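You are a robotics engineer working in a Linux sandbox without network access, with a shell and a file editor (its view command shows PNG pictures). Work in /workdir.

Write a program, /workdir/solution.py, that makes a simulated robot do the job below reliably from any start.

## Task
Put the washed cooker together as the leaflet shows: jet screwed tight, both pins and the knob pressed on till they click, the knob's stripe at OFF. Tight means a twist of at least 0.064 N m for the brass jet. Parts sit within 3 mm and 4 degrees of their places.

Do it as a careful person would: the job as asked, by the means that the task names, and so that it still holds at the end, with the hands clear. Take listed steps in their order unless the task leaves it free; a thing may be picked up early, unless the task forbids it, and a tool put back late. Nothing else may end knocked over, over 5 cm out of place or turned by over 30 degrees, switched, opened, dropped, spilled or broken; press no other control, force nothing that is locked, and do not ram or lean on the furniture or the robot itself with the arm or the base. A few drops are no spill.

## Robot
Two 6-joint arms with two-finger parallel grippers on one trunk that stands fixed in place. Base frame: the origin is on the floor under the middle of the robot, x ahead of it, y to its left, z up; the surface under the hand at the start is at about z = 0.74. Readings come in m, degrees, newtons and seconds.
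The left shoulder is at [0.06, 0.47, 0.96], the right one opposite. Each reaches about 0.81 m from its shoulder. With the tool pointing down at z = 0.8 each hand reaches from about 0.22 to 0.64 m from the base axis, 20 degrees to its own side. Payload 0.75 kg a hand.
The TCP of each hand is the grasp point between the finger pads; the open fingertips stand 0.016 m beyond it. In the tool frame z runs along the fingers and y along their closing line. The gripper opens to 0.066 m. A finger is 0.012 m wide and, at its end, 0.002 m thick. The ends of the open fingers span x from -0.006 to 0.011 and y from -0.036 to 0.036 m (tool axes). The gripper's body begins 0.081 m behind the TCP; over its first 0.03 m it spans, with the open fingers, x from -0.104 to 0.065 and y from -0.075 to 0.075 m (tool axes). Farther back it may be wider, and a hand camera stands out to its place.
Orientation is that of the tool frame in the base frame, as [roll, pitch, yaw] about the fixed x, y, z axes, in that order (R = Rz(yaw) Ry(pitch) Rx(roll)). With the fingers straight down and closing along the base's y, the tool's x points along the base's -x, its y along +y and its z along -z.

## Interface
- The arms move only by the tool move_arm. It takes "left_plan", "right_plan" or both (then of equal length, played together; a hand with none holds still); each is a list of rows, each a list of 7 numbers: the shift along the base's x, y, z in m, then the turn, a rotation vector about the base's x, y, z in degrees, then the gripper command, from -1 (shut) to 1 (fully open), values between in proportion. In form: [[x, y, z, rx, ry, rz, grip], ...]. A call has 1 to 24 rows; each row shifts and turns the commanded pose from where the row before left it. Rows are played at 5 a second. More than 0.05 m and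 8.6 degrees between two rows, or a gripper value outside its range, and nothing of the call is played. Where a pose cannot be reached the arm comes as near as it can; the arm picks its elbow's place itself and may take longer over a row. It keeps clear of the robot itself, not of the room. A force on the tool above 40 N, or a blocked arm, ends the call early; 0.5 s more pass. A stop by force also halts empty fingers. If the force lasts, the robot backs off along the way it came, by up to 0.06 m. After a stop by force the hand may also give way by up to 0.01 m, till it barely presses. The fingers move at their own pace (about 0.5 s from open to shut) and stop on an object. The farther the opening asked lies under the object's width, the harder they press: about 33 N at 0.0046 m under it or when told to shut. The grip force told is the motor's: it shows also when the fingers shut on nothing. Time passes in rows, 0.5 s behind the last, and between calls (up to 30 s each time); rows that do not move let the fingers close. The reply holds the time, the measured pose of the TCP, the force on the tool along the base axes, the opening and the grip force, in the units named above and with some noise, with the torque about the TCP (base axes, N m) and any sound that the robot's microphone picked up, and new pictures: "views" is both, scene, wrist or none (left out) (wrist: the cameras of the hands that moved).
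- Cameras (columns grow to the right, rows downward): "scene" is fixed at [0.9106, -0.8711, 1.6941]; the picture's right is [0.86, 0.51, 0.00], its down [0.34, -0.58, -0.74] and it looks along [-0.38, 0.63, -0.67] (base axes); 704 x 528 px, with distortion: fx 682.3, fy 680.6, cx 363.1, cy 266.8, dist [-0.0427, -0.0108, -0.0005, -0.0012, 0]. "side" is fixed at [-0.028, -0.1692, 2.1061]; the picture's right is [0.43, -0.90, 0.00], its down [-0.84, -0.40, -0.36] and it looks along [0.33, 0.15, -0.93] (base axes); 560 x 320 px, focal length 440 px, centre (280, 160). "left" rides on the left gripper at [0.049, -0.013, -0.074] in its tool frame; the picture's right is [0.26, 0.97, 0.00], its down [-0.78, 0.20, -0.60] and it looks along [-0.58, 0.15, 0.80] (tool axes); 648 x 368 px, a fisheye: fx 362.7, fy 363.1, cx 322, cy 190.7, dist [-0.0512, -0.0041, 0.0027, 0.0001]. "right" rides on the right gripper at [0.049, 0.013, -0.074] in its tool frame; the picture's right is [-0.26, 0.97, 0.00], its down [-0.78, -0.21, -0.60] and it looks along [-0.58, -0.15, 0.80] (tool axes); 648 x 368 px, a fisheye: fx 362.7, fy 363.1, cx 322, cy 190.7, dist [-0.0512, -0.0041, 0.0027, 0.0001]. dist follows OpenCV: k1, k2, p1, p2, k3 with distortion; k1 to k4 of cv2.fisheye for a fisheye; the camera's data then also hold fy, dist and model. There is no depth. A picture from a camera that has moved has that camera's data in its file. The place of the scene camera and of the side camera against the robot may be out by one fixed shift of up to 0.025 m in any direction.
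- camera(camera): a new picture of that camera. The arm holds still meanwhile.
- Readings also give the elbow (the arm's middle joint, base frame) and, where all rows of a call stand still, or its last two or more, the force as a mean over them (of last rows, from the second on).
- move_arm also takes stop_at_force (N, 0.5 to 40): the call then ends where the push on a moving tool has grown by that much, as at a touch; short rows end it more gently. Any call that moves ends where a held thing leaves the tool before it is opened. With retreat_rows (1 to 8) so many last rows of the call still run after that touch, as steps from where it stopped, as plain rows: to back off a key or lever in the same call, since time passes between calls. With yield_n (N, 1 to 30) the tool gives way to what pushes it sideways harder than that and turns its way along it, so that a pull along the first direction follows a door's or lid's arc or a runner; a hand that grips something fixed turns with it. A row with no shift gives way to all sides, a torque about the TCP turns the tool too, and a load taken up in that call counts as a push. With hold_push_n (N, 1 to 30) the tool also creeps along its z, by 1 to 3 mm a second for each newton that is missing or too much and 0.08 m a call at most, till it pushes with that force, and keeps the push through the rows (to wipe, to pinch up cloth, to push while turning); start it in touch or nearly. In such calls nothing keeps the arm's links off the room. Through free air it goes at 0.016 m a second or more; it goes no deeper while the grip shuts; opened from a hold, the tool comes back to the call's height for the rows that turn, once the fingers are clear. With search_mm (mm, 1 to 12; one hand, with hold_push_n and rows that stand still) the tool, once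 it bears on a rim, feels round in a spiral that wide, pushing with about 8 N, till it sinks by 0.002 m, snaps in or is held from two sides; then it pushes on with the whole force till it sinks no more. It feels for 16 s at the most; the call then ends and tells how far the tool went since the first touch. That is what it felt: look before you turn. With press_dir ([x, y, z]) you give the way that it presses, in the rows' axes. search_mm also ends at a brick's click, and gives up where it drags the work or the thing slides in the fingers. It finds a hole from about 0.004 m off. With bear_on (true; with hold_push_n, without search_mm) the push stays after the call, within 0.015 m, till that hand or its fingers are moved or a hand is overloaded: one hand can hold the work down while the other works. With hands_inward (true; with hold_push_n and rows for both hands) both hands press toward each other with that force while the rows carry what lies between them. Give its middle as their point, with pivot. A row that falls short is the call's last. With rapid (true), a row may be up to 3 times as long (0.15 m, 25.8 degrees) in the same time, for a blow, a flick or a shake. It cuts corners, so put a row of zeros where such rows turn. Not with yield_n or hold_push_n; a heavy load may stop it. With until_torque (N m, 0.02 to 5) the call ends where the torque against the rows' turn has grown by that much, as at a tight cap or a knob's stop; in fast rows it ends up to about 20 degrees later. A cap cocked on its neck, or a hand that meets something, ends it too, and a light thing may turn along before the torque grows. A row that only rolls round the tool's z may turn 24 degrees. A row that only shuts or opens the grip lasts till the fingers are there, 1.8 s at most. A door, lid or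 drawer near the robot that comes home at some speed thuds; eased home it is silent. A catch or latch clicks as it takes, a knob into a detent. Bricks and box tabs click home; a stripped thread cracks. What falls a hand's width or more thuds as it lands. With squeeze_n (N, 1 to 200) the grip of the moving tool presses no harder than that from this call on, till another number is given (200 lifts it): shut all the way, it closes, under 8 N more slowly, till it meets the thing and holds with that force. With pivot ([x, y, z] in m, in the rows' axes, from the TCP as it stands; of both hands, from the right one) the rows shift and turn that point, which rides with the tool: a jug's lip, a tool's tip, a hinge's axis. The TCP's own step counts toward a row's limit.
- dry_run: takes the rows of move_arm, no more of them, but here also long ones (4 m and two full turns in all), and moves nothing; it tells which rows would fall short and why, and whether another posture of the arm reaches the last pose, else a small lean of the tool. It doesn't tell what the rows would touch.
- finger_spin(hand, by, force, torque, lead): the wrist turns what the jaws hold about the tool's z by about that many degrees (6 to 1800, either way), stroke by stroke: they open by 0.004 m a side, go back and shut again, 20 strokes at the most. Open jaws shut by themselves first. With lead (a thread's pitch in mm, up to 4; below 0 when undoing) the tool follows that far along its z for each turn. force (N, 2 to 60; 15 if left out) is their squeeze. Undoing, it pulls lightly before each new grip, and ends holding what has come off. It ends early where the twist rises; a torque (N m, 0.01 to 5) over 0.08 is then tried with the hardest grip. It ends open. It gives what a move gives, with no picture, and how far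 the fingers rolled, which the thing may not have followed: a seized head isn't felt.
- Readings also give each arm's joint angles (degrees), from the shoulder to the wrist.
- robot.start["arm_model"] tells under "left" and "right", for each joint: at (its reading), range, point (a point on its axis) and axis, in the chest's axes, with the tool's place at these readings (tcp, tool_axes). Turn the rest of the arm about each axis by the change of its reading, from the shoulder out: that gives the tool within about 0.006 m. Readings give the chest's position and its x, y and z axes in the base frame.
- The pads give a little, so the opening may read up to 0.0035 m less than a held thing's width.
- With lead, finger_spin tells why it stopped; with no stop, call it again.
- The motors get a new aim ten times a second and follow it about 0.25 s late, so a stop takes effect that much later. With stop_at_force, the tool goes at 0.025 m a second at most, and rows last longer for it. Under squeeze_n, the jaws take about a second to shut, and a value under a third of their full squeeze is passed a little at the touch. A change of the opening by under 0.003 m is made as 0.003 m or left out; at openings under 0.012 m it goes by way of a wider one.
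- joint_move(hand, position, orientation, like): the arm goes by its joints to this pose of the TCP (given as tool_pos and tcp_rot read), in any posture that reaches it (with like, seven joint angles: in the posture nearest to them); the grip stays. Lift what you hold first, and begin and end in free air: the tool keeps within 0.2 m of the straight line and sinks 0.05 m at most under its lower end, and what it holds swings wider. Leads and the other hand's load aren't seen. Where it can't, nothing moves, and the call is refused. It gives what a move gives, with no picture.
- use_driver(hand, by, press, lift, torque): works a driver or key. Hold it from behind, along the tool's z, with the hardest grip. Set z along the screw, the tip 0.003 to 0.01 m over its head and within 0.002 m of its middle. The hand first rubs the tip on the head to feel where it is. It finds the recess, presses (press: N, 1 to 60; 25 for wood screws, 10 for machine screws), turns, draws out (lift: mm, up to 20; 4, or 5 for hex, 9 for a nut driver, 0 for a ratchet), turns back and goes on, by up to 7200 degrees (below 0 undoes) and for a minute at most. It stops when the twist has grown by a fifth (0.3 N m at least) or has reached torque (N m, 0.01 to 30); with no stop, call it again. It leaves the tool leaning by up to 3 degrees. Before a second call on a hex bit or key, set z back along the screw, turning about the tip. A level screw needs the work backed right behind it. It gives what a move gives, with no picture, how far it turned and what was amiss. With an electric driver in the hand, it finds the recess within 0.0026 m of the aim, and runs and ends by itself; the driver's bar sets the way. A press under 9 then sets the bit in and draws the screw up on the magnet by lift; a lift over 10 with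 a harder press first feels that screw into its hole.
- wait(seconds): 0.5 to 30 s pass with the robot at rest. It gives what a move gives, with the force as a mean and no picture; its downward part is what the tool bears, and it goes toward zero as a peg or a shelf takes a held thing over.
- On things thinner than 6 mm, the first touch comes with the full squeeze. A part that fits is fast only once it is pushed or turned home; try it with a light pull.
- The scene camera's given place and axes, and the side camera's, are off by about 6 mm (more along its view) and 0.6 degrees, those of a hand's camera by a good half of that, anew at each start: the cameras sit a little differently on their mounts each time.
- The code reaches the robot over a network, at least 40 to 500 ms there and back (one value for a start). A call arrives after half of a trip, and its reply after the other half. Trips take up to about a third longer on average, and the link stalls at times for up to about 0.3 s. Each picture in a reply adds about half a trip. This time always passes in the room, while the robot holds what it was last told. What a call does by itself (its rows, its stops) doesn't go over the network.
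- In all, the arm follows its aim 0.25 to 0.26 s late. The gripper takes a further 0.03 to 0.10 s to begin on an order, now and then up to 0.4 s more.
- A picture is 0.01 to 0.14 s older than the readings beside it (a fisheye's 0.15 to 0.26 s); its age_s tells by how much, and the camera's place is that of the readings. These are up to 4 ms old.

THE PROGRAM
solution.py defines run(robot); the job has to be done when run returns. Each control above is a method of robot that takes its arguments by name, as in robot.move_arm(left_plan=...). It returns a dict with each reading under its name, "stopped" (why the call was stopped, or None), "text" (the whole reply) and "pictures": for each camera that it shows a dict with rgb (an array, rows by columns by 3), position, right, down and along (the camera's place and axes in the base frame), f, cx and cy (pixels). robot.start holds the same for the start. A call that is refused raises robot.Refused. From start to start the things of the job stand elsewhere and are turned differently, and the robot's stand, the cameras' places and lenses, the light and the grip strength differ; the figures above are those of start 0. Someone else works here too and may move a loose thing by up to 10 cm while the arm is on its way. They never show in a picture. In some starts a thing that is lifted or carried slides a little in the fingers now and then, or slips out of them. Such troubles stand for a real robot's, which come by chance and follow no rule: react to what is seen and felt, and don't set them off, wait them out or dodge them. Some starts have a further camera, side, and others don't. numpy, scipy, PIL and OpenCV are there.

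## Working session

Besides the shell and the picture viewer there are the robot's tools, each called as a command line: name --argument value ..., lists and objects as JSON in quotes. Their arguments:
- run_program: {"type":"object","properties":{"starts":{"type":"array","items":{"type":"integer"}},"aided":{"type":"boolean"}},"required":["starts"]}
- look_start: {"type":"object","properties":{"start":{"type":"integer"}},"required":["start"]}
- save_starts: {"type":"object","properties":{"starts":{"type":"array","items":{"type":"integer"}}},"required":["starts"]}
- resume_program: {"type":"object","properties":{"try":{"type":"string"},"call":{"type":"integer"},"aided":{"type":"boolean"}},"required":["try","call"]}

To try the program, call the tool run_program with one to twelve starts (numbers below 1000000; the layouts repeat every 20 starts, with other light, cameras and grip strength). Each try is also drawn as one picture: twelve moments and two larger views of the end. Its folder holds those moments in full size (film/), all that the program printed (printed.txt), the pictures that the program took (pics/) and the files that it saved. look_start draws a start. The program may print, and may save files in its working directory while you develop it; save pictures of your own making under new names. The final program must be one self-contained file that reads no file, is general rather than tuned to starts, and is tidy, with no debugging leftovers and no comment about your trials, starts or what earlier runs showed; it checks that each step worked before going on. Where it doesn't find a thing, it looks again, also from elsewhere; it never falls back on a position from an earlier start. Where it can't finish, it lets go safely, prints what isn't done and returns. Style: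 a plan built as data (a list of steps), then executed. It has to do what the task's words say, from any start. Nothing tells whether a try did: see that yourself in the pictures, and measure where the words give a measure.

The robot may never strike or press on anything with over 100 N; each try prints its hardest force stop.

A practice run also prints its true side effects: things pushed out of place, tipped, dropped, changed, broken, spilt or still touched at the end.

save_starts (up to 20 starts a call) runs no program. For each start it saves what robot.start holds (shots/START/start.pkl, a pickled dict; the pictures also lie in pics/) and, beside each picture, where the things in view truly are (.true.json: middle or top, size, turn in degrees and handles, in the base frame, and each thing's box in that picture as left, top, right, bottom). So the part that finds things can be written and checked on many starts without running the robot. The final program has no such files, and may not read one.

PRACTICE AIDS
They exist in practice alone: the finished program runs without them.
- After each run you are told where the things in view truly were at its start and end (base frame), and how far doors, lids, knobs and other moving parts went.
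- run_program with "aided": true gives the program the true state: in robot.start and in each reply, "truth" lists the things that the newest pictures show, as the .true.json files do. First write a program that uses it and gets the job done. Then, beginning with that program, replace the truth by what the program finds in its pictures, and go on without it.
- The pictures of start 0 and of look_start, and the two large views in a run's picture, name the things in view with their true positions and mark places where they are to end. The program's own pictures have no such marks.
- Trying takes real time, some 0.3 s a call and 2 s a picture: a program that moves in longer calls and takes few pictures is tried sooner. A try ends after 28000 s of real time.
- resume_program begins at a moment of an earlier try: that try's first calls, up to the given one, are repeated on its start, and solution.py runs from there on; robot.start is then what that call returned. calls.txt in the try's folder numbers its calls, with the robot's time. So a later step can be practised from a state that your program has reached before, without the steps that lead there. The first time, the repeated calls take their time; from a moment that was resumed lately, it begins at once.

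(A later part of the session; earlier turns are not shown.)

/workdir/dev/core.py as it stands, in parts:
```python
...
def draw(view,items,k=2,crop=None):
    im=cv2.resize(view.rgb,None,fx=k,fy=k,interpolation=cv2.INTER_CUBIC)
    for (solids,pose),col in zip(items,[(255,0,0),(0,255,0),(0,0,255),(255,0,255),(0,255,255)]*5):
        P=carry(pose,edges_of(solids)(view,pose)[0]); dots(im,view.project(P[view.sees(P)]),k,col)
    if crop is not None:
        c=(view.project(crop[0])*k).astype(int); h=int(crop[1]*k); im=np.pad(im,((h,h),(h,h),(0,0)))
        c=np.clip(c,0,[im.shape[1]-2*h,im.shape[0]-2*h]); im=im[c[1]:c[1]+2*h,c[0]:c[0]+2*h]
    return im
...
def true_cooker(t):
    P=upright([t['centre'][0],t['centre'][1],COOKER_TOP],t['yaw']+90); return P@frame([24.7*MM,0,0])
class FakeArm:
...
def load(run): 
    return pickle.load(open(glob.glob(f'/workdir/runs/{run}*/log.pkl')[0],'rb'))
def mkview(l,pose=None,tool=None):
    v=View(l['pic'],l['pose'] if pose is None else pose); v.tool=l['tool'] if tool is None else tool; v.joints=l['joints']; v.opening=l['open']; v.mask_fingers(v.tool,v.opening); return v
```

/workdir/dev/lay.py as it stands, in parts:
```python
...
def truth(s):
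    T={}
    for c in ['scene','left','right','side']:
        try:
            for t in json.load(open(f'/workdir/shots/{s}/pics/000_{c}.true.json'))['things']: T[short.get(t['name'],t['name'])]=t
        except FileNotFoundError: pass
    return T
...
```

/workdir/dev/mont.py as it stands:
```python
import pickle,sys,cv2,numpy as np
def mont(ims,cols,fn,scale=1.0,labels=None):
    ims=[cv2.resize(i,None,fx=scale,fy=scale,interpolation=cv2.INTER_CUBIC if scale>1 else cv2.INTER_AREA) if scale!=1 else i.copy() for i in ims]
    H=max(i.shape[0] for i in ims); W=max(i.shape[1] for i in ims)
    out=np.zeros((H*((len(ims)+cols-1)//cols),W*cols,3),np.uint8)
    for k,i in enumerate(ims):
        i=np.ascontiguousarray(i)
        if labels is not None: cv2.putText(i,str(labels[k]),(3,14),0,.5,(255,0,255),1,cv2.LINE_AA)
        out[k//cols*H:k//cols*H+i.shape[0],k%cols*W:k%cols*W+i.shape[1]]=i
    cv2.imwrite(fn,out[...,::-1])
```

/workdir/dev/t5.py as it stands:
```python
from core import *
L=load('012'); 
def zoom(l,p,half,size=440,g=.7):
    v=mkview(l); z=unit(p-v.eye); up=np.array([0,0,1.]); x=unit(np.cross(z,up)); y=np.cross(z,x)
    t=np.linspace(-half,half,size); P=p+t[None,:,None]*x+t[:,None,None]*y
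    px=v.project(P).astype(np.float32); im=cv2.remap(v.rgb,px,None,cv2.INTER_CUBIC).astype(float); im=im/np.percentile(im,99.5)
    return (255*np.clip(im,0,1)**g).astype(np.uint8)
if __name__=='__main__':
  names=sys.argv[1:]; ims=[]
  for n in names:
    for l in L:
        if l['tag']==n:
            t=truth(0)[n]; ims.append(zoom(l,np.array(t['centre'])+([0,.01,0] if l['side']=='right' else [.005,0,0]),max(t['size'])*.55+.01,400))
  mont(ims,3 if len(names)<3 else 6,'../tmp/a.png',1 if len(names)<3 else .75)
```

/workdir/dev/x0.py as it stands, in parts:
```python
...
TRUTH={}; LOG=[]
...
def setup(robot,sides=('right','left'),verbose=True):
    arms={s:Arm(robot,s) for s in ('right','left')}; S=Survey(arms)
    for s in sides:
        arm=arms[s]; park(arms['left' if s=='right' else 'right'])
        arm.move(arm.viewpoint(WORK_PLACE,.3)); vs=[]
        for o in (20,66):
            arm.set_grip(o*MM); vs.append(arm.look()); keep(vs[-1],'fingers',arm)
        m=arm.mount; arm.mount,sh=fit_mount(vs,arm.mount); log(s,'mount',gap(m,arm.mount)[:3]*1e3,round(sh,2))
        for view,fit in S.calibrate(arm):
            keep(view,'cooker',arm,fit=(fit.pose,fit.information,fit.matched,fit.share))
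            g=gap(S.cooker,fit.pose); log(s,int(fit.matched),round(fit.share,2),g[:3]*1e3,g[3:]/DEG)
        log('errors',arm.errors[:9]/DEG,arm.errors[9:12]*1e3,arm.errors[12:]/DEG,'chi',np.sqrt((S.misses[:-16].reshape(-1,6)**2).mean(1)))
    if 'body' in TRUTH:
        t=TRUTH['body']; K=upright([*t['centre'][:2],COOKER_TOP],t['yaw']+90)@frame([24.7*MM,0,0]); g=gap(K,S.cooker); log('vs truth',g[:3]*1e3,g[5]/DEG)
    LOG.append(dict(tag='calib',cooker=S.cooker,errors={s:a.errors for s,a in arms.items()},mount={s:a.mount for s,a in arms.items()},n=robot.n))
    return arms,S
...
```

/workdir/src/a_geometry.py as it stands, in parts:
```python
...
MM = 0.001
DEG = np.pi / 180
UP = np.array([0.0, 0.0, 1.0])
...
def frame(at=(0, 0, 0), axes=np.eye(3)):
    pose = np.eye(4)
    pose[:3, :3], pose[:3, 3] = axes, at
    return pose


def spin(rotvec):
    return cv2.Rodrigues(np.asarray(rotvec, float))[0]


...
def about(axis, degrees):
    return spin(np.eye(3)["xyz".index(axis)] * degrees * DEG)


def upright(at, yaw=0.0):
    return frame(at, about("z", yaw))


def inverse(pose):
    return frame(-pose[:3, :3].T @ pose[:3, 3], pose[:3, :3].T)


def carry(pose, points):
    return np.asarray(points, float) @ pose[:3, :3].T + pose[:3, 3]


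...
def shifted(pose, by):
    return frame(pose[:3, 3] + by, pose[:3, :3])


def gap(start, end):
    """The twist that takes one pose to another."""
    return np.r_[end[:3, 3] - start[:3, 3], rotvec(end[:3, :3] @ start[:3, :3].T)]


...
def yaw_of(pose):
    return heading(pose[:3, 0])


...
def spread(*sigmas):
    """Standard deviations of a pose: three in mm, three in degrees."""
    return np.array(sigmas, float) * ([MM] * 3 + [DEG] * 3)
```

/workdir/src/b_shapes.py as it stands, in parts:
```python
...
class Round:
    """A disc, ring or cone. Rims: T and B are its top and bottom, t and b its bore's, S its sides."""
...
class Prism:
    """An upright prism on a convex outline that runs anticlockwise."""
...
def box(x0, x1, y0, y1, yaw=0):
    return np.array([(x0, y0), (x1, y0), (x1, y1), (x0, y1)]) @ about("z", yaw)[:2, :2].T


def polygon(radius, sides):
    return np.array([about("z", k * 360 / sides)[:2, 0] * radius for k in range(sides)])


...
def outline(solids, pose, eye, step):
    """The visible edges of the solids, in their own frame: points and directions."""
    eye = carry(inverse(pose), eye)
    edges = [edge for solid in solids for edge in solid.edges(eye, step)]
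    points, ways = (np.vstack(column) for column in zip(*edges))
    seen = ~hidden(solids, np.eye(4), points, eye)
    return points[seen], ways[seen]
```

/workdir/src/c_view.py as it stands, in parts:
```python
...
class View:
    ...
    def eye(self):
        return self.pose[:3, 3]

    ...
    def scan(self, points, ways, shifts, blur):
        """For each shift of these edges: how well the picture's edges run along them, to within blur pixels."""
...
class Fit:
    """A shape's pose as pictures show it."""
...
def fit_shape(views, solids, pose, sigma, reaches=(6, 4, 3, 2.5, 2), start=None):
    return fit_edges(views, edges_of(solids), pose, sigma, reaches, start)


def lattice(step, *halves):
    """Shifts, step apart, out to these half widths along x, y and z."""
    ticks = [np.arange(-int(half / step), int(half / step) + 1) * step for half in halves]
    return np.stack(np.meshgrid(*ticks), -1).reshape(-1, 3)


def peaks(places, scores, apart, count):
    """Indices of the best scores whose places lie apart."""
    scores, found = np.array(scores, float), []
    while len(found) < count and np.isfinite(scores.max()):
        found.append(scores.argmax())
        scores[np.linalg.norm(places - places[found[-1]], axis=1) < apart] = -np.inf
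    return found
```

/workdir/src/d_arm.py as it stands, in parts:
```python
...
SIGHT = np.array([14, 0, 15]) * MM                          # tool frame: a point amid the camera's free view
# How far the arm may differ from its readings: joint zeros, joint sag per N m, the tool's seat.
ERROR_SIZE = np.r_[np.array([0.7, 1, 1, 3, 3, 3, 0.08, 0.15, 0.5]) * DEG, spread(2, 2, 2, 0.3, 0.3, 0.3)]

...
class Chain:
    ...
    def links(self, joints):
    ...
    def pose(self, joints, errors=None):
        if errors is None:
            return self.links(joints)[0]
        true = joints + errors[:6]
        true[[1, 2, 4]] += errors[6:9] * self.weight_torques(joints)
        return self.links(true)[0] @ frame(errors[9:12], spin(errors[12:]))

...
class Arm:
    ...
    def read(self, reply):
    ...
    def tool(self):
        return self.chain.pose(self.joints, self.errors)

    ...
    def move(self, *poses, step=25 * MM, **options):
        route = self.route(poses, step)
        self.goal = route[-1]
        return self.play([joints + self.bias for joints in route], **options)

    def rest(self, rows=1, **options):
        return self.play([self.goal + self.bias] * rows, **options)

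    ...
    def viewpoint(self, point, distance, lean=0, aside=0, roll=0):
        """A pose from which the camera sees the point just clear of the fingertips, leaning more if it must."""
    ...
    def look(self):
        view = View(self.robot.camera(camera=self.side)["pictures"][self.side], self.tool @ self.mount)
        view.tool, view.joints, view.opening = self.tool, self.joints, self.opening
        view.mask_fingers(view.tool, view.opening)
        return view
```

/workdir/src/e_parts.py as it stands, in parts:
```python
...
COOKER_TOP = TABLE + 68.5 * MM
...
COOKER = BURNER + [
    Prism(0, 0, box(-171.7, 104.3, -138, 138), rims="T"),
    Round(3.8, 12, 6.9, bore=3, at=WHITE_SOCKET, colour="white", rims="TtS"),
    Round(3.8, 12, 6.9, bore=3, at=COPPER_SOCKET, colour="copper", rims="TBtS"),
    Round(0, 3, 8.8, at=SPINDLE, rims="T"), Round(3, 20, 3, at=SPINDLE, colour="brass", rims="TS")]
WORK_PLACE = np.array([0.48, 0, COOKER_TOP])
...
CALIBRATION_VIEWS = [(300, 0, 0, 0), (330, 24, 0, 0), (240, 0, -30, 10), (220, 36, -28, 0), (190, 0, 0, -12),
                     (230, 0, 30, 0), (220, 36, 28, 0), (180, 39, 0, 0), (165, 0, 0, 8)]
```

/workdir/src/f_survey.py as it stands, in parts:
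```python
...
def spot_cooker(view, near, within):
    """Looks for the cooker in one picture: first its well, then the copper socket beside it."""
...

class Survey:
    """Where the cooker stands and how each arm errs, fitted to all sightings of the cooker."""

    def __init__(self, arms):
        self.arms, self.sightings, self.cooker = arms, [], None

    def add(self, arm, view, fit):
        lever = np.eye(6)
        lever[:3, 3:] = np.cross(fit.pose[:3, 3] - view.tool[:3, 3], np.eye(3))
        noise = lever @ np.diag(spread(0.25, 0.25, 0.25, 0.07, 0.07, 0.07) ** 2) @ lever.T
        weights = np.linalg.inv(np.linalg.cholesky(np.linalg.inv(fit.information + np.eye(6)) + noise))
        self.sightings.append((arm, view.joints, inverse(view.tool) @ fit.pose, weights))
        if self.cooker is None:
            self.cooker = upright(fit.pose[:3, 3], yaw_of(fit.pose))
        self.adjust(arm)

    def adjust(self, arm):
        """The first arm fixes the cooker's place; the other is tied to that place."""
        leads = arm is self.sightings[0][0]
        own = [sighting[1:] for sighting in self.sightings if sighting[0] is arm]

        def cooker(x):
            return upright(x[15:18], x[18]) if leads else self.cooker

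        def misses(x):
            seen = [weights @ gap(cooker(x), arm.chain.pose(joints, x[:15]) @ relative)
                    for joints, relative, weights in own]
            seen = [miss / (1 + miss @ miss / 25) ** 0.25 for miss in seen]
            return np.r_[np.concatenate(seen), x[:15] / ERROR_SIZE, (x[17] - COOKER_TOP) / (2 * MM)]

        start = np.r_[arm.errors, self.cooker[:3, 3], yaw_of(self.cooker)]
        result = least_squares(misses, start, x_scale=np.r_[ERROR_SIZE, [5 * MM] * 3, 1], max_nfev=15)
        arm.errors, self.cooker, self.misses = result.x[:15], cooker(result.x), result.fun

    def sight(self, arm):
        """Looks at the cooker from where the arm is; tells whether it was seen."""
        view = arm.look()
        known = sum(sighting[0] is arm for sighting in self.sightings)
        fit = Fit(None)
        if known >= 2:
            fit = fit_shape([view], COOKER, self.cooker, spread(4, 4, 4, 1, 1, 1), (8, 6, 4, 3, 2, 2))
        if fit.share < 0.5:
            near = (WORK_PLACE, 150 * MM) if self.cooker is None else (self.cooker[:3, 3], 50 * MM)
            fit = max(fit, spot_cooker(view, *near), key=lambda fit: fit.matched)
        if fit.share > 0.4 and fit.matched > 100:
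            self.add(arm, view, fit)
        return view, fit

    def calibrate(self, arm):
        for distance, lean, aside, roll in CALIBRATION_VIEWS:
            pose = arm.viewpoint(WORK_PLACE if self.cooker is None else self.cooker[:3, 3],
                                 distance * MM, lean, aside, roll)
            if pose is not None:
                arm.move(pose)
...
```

View /workdir/tmp/a.png

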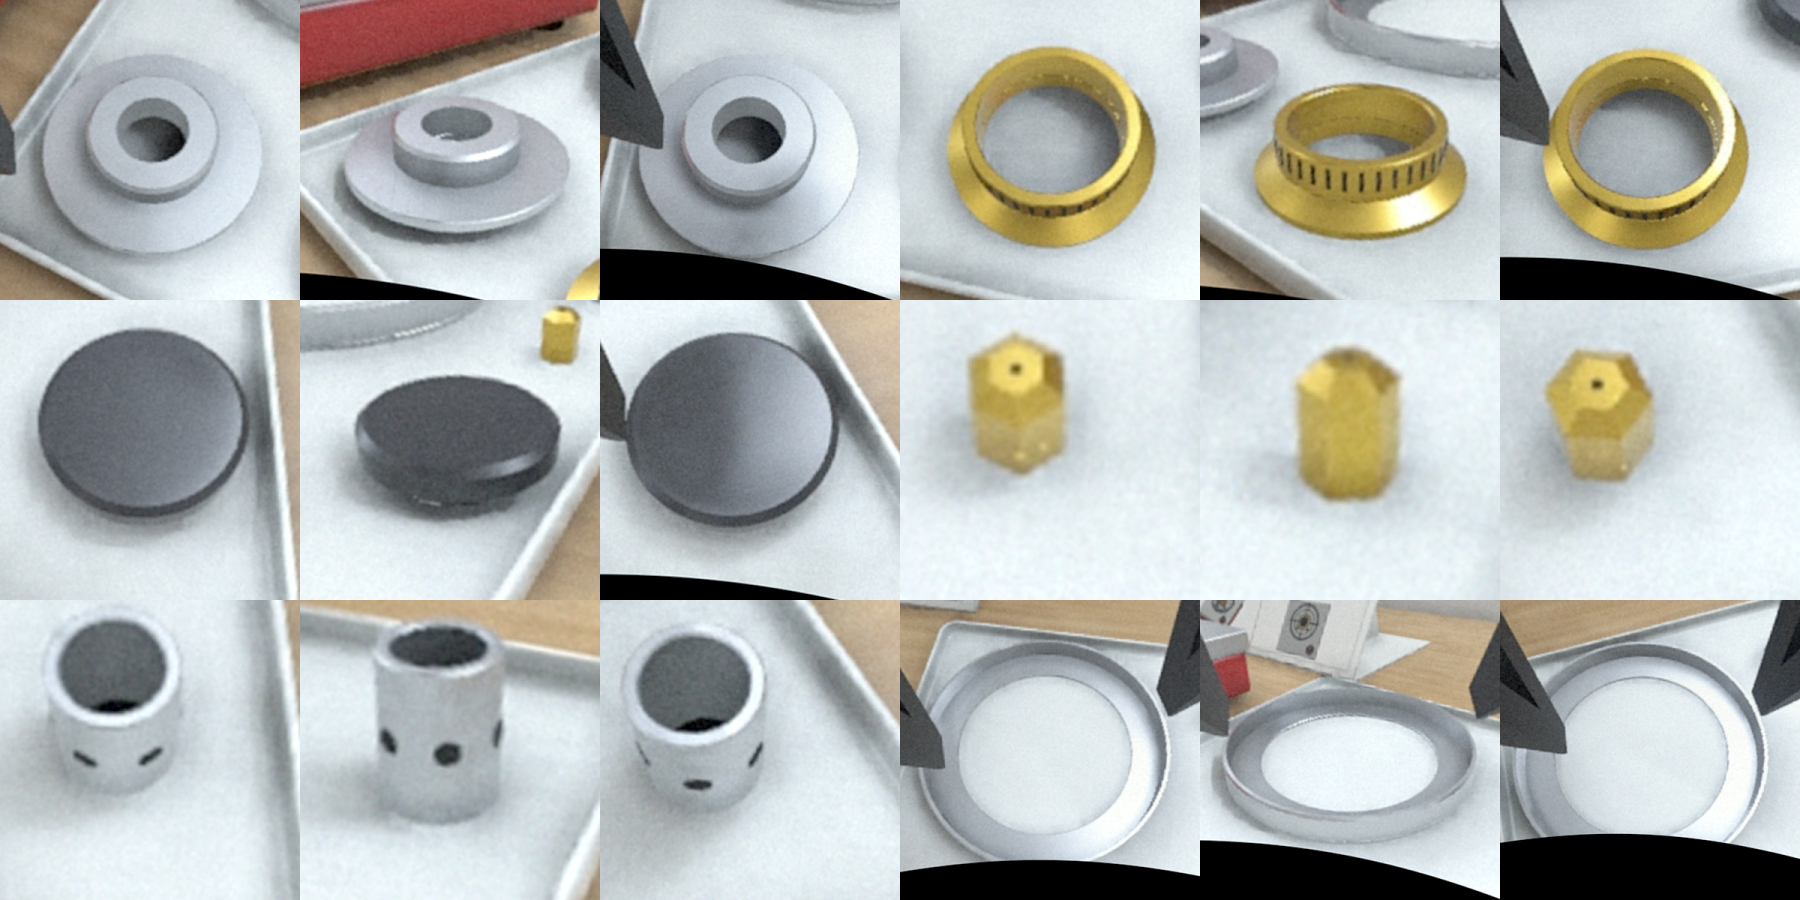

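```bash
cd /workdir/dev; python3 - <<'E'
from t5 import *
ims=[]
for n,h in (('spark',.024),('sensor',.024),('knob',.032),('collar',.036),('supp',.125)):
    for l in L:
        if l['tag']==n:
            t=truth(0)[n]; ims.append(zoom(l,np.array(t['centre'])+[-.008,-.011,0],h,400))
for i in (9,10,21): ims.append(zoom(L[i],L[22]['cooker'][:3,3]+[0,0,-.008],.022,400))
mont(ims,6,'../tmp/a.png',.75)
E
```

```text
(no output)
```

View /workdir/tmp/a.png

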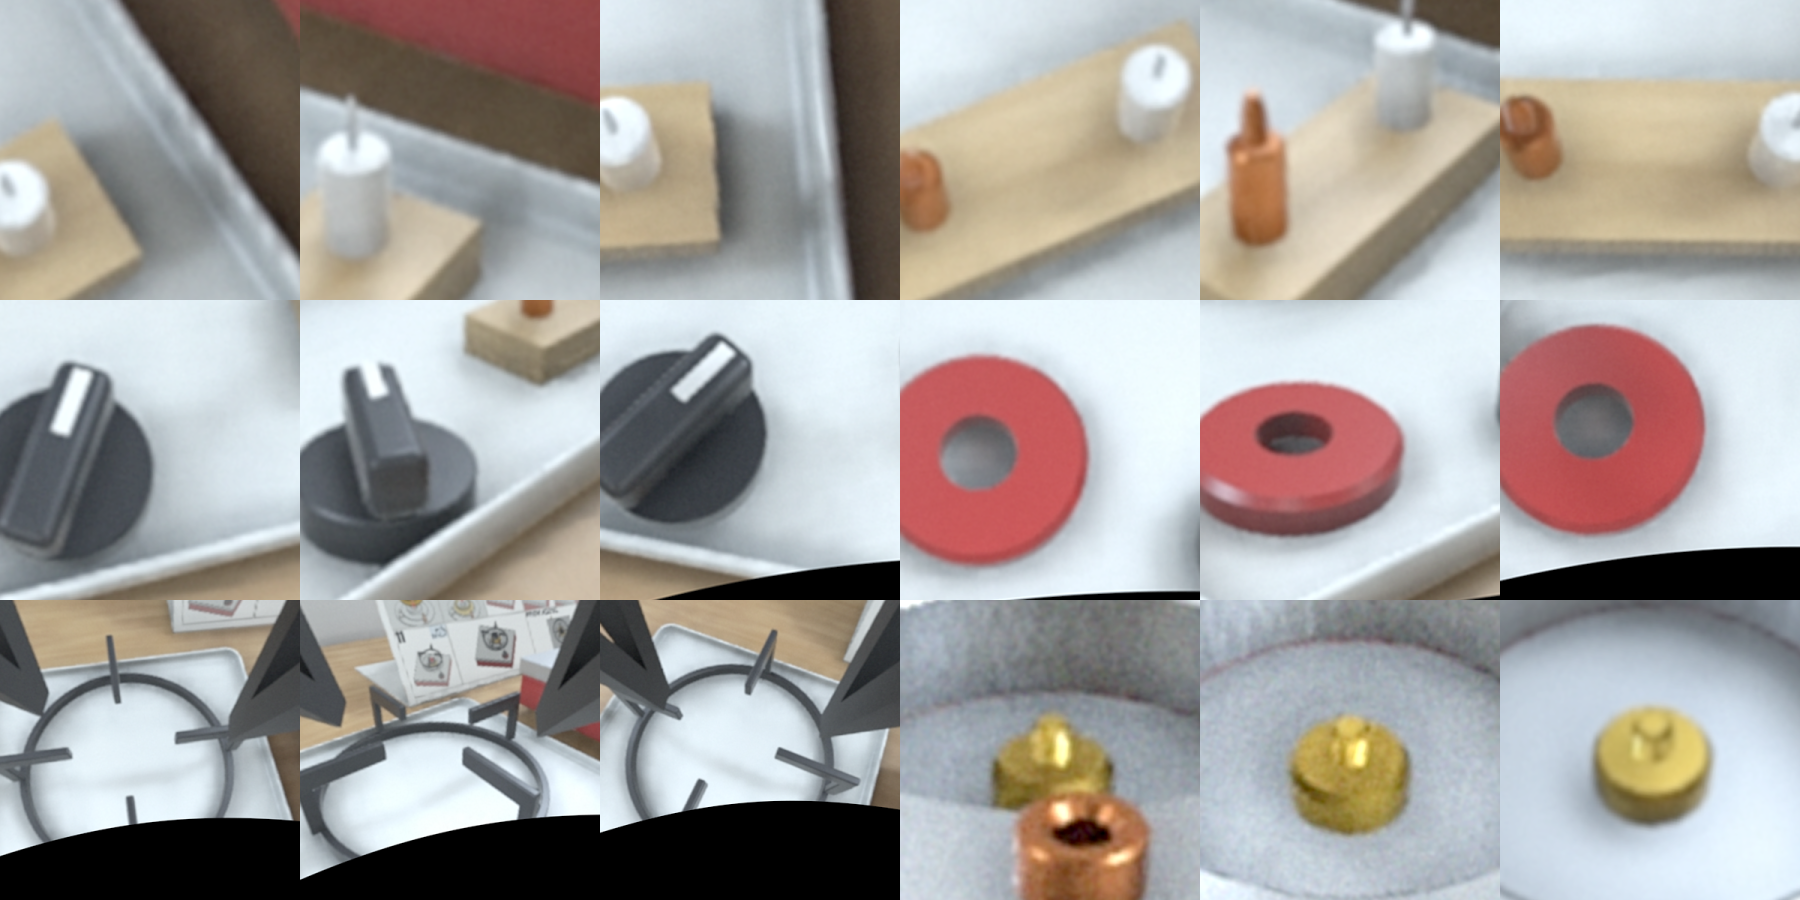

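```bash
cd /workdir/dev; cat > shapefit.py <<'E'
from core import *
np.set_printoptions(precision=1)
def recal(L,start):
    arms={s:FakeArm(s,start) for s in ('right','left')}; out={}; C=[l for l in L if l['tag']=='calib'][0]
    for s,a in arms.items():
        S=Survey(arms); a.mount=C['mount'][s]
        for l in L:
            if l['tag']=='cooker' and l['side']==s: S.add(a,mkview(l),Fit(l['fit'][0],information=l['fit'][1]))
        a.cooker=getattr(S,'cooker')
    return arms
def view_of(l,arms):
    a=arms[l['side']]; T=a.chain.pose(l['joints'],a.errors); return mkview(l,T@a.mount,T)
SH=dict(
head=(lambda p:[Round(0,p[0],30,rims=''),Round(p[0],p[1],p[2],rims='TB'),Round(p[1],p[3],p[2],top=p[4],bore=p[5],rims='b'),Round(p[3],p[6],p[4],bore=p[5],rims='TBtS')],[6,9,42,11,23,13,23]),
crown=(lambda p:[Round(0,p[0],p[1],bore=p[4],rims='Tb'),Round(p[0],p[2],p[1],top=p[3],bore=p[4],rims='T'),Round(p[2],p[5],p[3],bore=p[4],rims='TtS')],[1.5,37,8,28,24,21]),
cap=(lambda p:[Round(0,p[0],p[1],rims='BS'),Round(p[0],p[2],p[3],rims='TBS')],[7,22,15,29.5]),
jet=(lambda p:[Prism(0,p[0],polygon(p[1],6)@about('z',p[4]*10)[:2,:2].T),Prism(p[2],p[2],polygon(p[3],6)@about('z',p[4]*10)[:2,:2].T,rims='T')],[16,7.5,20,4,0]),
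tube=(lambda p:[Round(0,p[0],p[1],bore=p[2])],[34,12.5,10]),
ring=(lambda p:[Round(0,p[0],p[1],bore=p[2],rims='TBtS'),Round(0,p[3],p[2],bore=p[4],rims='Tt')],[18,87,85,2,64]),
spark=(lambda p:[Round(7,p[0],p[1]),Round(p[0],p[2],p[3],rims='S')],[24,5,32,.7]),
sensor=(lambda p:[Round(7,p[0],p[1]),Round(p[0],p[2],p[3],top=p[4],rims='S')],[24,4.5,32,2,1.2]),
knob=(lambda p:[Round(0,p[0],p[1]),Prism(p[0],p[2],box(-p[3],p[3],-p[4],p[4])),Prism(p[2],p[2],box(p[5],p[6],-p[7],p[7]),rims='T')],[11,19,25,18,5,4,17,1.8]),
collar=(lambda p:[Round(0,p[0],p[1],bore=p[2])],[9,25,9]),
supp=(lambda p:[Round(0,p[0],p[1],bore=p[2],rims='TBtb')]+[s for a in (0,90,180,270) for s in (Prism(p[3],p[4],box(p[5],p[6],-p[7],p[7],a)),Prism(p[9],p[3],box(p[8],p[6],-p[7],p[7],a),rims='S'))],[7,95,89,48,60,40,99,2.5,89,0]))
def tpose(t): return upright([t['centre'][0],t['centre'][1],t['foot_top_z'][0]],t['yaw']+90)
def locate(vs,solids,P):
    sh=lattice(1.5*MM,25*MM,25*MM,0); sc=0
    for v in vs:
        p,w=outline(solids,P,v.eye,2*MM); sc=sc+v.scan(carry(P,p),w@P[:3,:3].T,sh,2.)
    return max([fit_shape(vs,solids,shifted(P,sh[k]),spread(3,3,2,.5,.5,3)) for k in peaks(sh,sc,.003,3)],key=lambda f:f.matched)
def score(vs,solids,P):
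    tot=0;n=0
    for v in vs:
        f=fit_shape([v],solids,P,spread(.3,.3,.2,.1,.1,.3),(3,2)); tot+=f.matched; n+=f.expected
    return tot/max(n,1)
if __name__=='__main__':
  L=load('012'); arms=recal(L,0); T=truth(0); ims=[]
  for n in sys.argv[1:]:
    vs=[view_of(l,arms) for l in L if l['tag']==n]; f,p=SH[n]; p=np.array(p,float); a=arms['right' if n in 'head crown cap jet tube ring' else 'left']
    P=a.cooker@inverse(true_cooker(T['body']))@tpose(T[n]); P=upright([*P[:2,3],T[n]['foot_top_z'][0]],yaw_of(P)); fit=locate(vs,f(p),P); Q=fit.pose; best=score(vs,f(p),Q)
    for st in (2,1,1,.5,.5,.25):
        for i in range(len(p)):
            for d in (st,-st):
                q=p.copy(); q[i]+=d
                if q[i]<=0 and n!='jet': continue
                s=score(vs,f(q),Q)
                if s>best: best,p=s,q
        Q=fit_shape(vs,f(p),upright(Q[:3,3],yaw_of(Q)),spread(3,3,2,.5,.5,3),(3,2,2)).pose; best=score(vs,f(p),Q)
    g=gap(P,Q); print(n,p,round(best,2),g[:3]*1e3,g[3:]/DEG)
    for v in vs:
        v.rgb=(255*(v.rgb/v.rgb.max())**.7).astype(np.uint8); h=max(T[n]['size'])*.62*363/np.linalg.norm(v.eye-Q[:3,3])+4; k=190/h
        ims.append(draw(v,[(f(p),Q)],k,(carry(Q,[0,0,T[n]['size'][2]/2]),h)))
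  mont(ims,6,'../tmp/a.png',.8)
E
time python3 shapefit.py head crown cap jet tube ring
```

```text
head [ 7.2 11.2 42.  16.2 22.5 13.  23.5] 0.71 [-0.2 -1.7 -2.3] [-0.2  0.2 -0. ]
crown [ 0.5 36.5  6.  28.  24.  19.8] 0.7 [-1.3 -1.7  2.7] [ 0.2 -1.5  0.2]
cap [ 8.  18.  15.  29.5] 0.82 [-0.1 -1.8 -3.4] [-0.1 -0.4  0. ]
jet [16.5  7.5 19.8  4.   0. ] 0.8 [-0.2 -1.6 -0.2] [-0.2  0.1 -0.8]
tube [32.8 12.5  9.5] 0.63 [ 1.1 -1.4  0.5] [-0.2  0.7  0. ]
ring [16.8 87.2 85.   1.5 63. ] 0.68 [ 1.1 -1.2 -1.5] [-0.2 -0.  -0.3]
real	0m9.993s
user	0m9.887s
sys	0m0.312s
```

View /workdir/tmp/a.png

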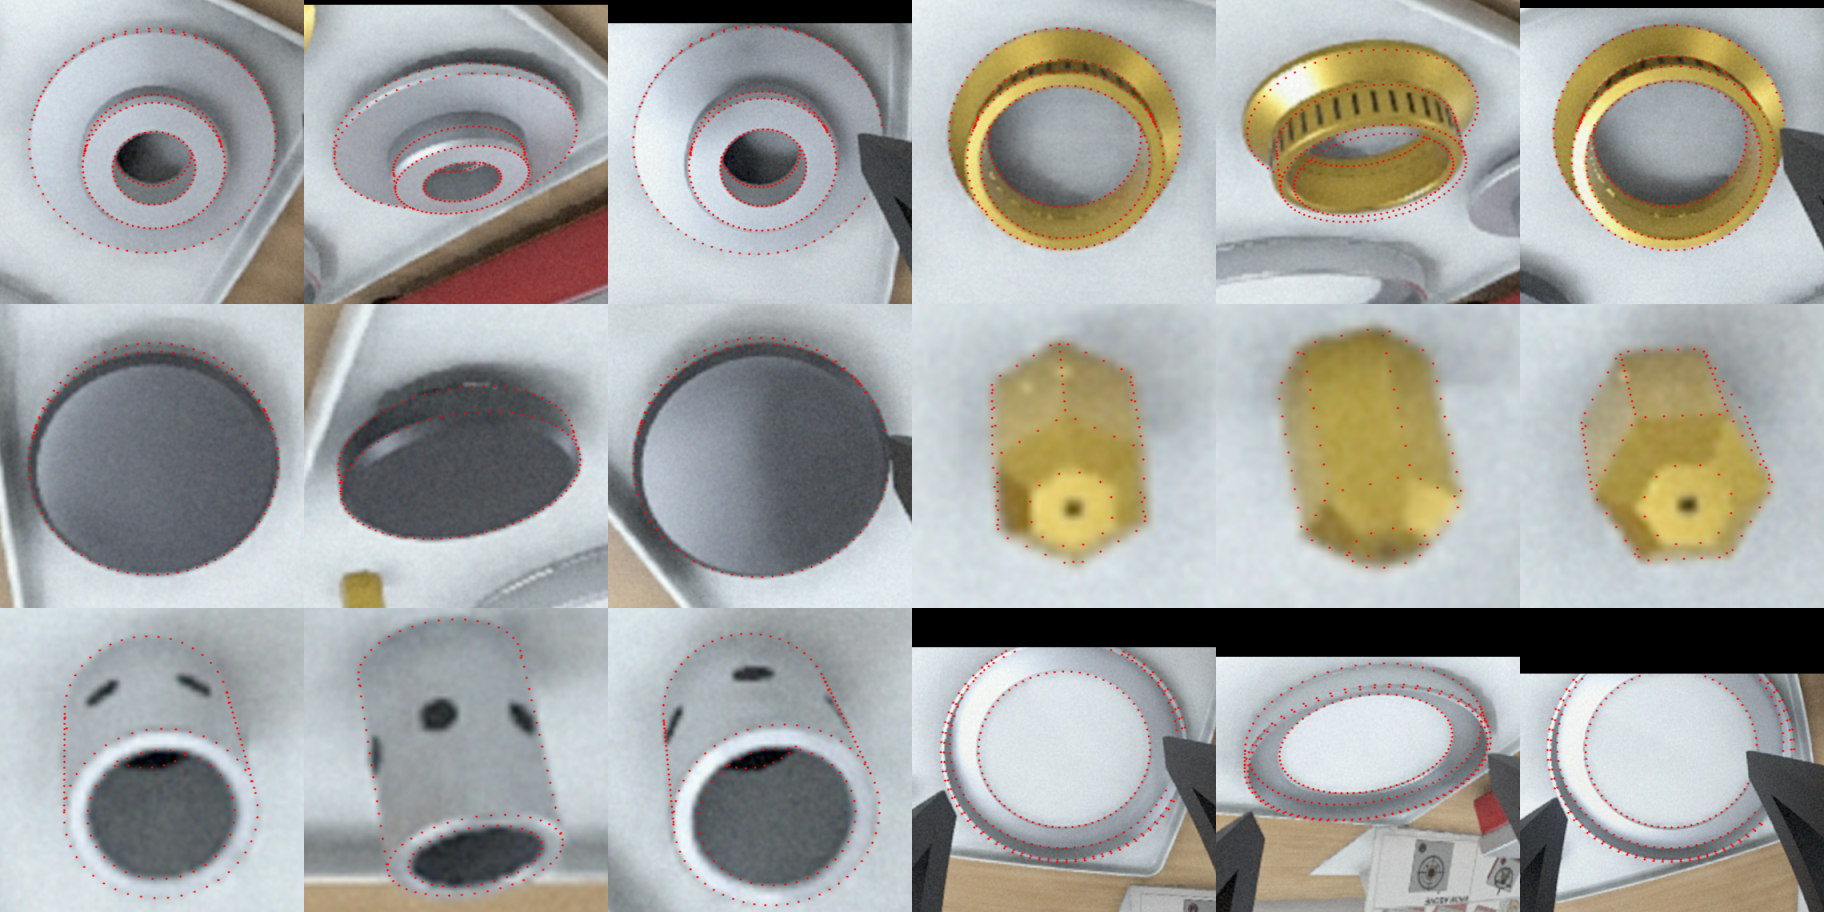

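```bash
cd /workdir/dev; python3 - <<'E'
s=open('../src/d_arm.py').read()
s=s.replace('''# How far the arm may differ from its readings: joint zeros, joint sag per N m, the tool's seat.
ERROR_SIZE = np.r_[np.array([0.7, 1, 1, 3, 3, 3, 0.08, 0.15, 0.5]) * DEG, spread(2, 2, 2, 0.3, 0.3, 0.3)]''','''# How far the arm may differ from its readings: its height, joint zeros, joint sag per N m, the tool's seat.
ERROR_SIZE = np.r_[4 * MM, np.array([1, 1, 3, 3, 3, 0.08, 0.15, 0.5]) * DEG, spread(1.5, 1.5, 1.5, 0.3, 0.3, 0.3)]''')
s=s.replace('''        true = joints + errors[:6]
''','''        true = joints + np.r_[0, errors[1:6]]
''').replace("return self.links(true)[0] @ frame(errors[9:12], spin(errors[12:]))","return shifted(self.links(true)[0], errors[0] * UP) @ frame(errors[9:12], spin(errors[12:]))")
open('../src/d_arm.py','w').write(s)
s=open('../src/f_survey.py').read()
a=s.index('class Survey:')
s=s[:a]+'''class Survey:
    """Where the cooker stands for one arm and how that arm errs, fitted to its sightings of the cooker."""

    def __init__(self, arm):
        self.arm, self.sightings, self.cooker = arm, [], None

    def add(self, view, fit):
        lever = np.eye(6)
        lever[:3, 3:] = np.cross(fit.pose[:3, 3] - view.tool[:3, 3], np.eye(3))
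        noise = lever @ np.diag(spread(0.25, 0.25, 0.25, 0.07, 0.07, 0.07) ** 2) @ lever.T
        weights = np.linalg.inv(np.linalg.cholesky(np.linalg.inv(fit.information + np.eye(6)) + noise))
        self.sightings.append((view.joints, inverse(view.tool) @ fit.pose, weights))

        def cooker(x):
            return upright([x[15], x[16], COOKER_TOP], x[17])

        def misses(x):
            seen = [weights @ gap(cooker(x), self.arm.chain.pose(joints, x[:15]) @ relative)
                    for joints, relative, weights in self.sightings]
            return np.concatenate([miss / (1 + miss @ miss / 25) ** 0.25 for miss in seen] + [x[:15] / ERROR_SIZE])

        start = np.r_[self.arm.errors, fit.pose[:2, 3], yaw_of(fit.pose)]
        result = least_squares(misses, start, x_scale=np.r_[ERROR_SIZE, 5 * MM, 5 * MM, 1], max_nfev=15)
        self.arm.errors, self.cooker, self.misses = result.x[:15], cooker(result.x), result.fun

    def sight(self):
        """Looks at the cooker from where the arm is; tells whether it was seen."""
        view, fit = self.arm.look(), Fit(None)
        if len(self.sightings) >= 2:
            fit = fit_shape([view], COOKER, self.cooker, spread(4, 4, 4, 1, 1, 1), (8, 6, 4, 3, 2, 2))
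        if fit.share < 0.5:
            near = (WORK_PLACE, 150 * MM) if self.cooker is None else (self.cooker[:3, 3], 50 * MM)
            fit = max(fit, spot_cooker(view, *near), key=lambda fit: fit.matched)
        if fit.share > 0.4 and fit.matched > 100:
            self.add(view, fit)
        return view, fit

    def calibrate(self):
        for distance, lean, aside, roll in CALIBRATION_VIEWS:
            pose = self.arm.viewpoint(WORK_PLACE if self.cooker is None else self.cooker[:3, 3],
                                      distance * MM, lean, aside, roll)
            if pose is not None:
                self.arm.move(pose)
                self.arm.rest()
                yield self.sight()
'''
open('../src/f_survey.py','w').write(s)
s=open('shapefit.py').read()
s=s.replace("S=Survey(arms);","S=Survey(a);").replace("S.add(a,mkview","S.add(mkview").replace("spread(3,3,2,.5,.5,3)","spread(3,3,.4,.2,.2,3)")
s=s.replace("[6,9,42,11,23,13,23]","[6,9,42,12,22.5,13,23]").replace("[1.5,37,8,28,24,21]","[1.5,37,9,28,24,21]")
open('shapefit.py','w').write(s)
s=open('x0.py').read()
s=s.replace("; S=Survey(arms)","").replace("for view,fit in S.calibrate(arm):","S=arm.survey=Survey(arm)\n        for view,fit in S.calibrate():").replace("S.misses[:-16]","S.misses[:-15]")
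a=s.index("    if 'body' in TRUTH"); b=s.index("def tpose")
s=s[:a]+'''    LOG.append(dict(tag='calib',cooker={s:arms[s].survey.cooker for s in sides},errors={s:a.errors for s,a in arms.items()},mount={s:a.mount for s,a in arms.items()},n=robot.n))
    return arms
def tcooker():
    t=TRUTH['body']; return upright([*t['centre'][:2],COOKER_TOP],t['yaw']+90)@frame([24.7*MM,0,0])
'''+s[b:]
open('x0.py','w').write(s)
E
python3 shapefit.py head crown cap jet tube ring; python3 shapefit.py spark sensor knob collar supp head
```

```text
head [ 7.2 10.  42.2 15.2 22.5 13.  23. ] 0.72 [-0.1 -1.8 -0.2] [-0.  -0.2  0.2]
crown [ 0.2 36.5  6.  28.  24.2 19.8] 0.7 [-1.6 -1.9  4.3] [ 0.2 -0.5  0.6]
cap [ 8.  18.  15.2 29.5] 0.81 [-0.2 -2.  -2. ] [-0.  -0.2  0.1]
jet [16.8  7.5 19.8  4.   0. ] 0.8 [-0.2 -1.8  1.3] [-0.1  0.  -0.8]
tube [33.2 12.5  9.5] 0.62 [ 1.4 -1.5  1.8] [-0.   0.1 -0. ]
ring [16.5 87.5 85.   1.2 63. ] 0.68 [ 1.3 -1.4  0.4] [-0.2  0.  -0.3]
spark [23.2  5.2 32.2  0.7] 0.8 [ 0.1  0.4 -0.2] [-0. -0. -0.]
sensor [21.5  4.2 31.   2.   0.7] 0.82 [0.7 0.5 0.9] [0. 0. 3.]
knob [ 9.  18.8 23.2 18.2  5.2  5.5 18.5  2. ] 0.7 [1.1 0.8 0.8] [-0.3 -0.2 -0.4]
collar [ 6. 25.  9.] 0.72 [0.5 1.2 0.9] [-0.1 -0.  -0.1]
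supp [10.  94.5 89.8 47.8 59.2 40.  98.5  2.8 90.5  3. ] 0.71 [0.2 0.6 0.4] [ 0.1 -0.2 -0.2]
head [ 7.2 10.  42.2 15.2 22.5 13.  23. ] 0.72 [-0.1 -1.8 -0.2] [-0.  -0.2  0.2]
```

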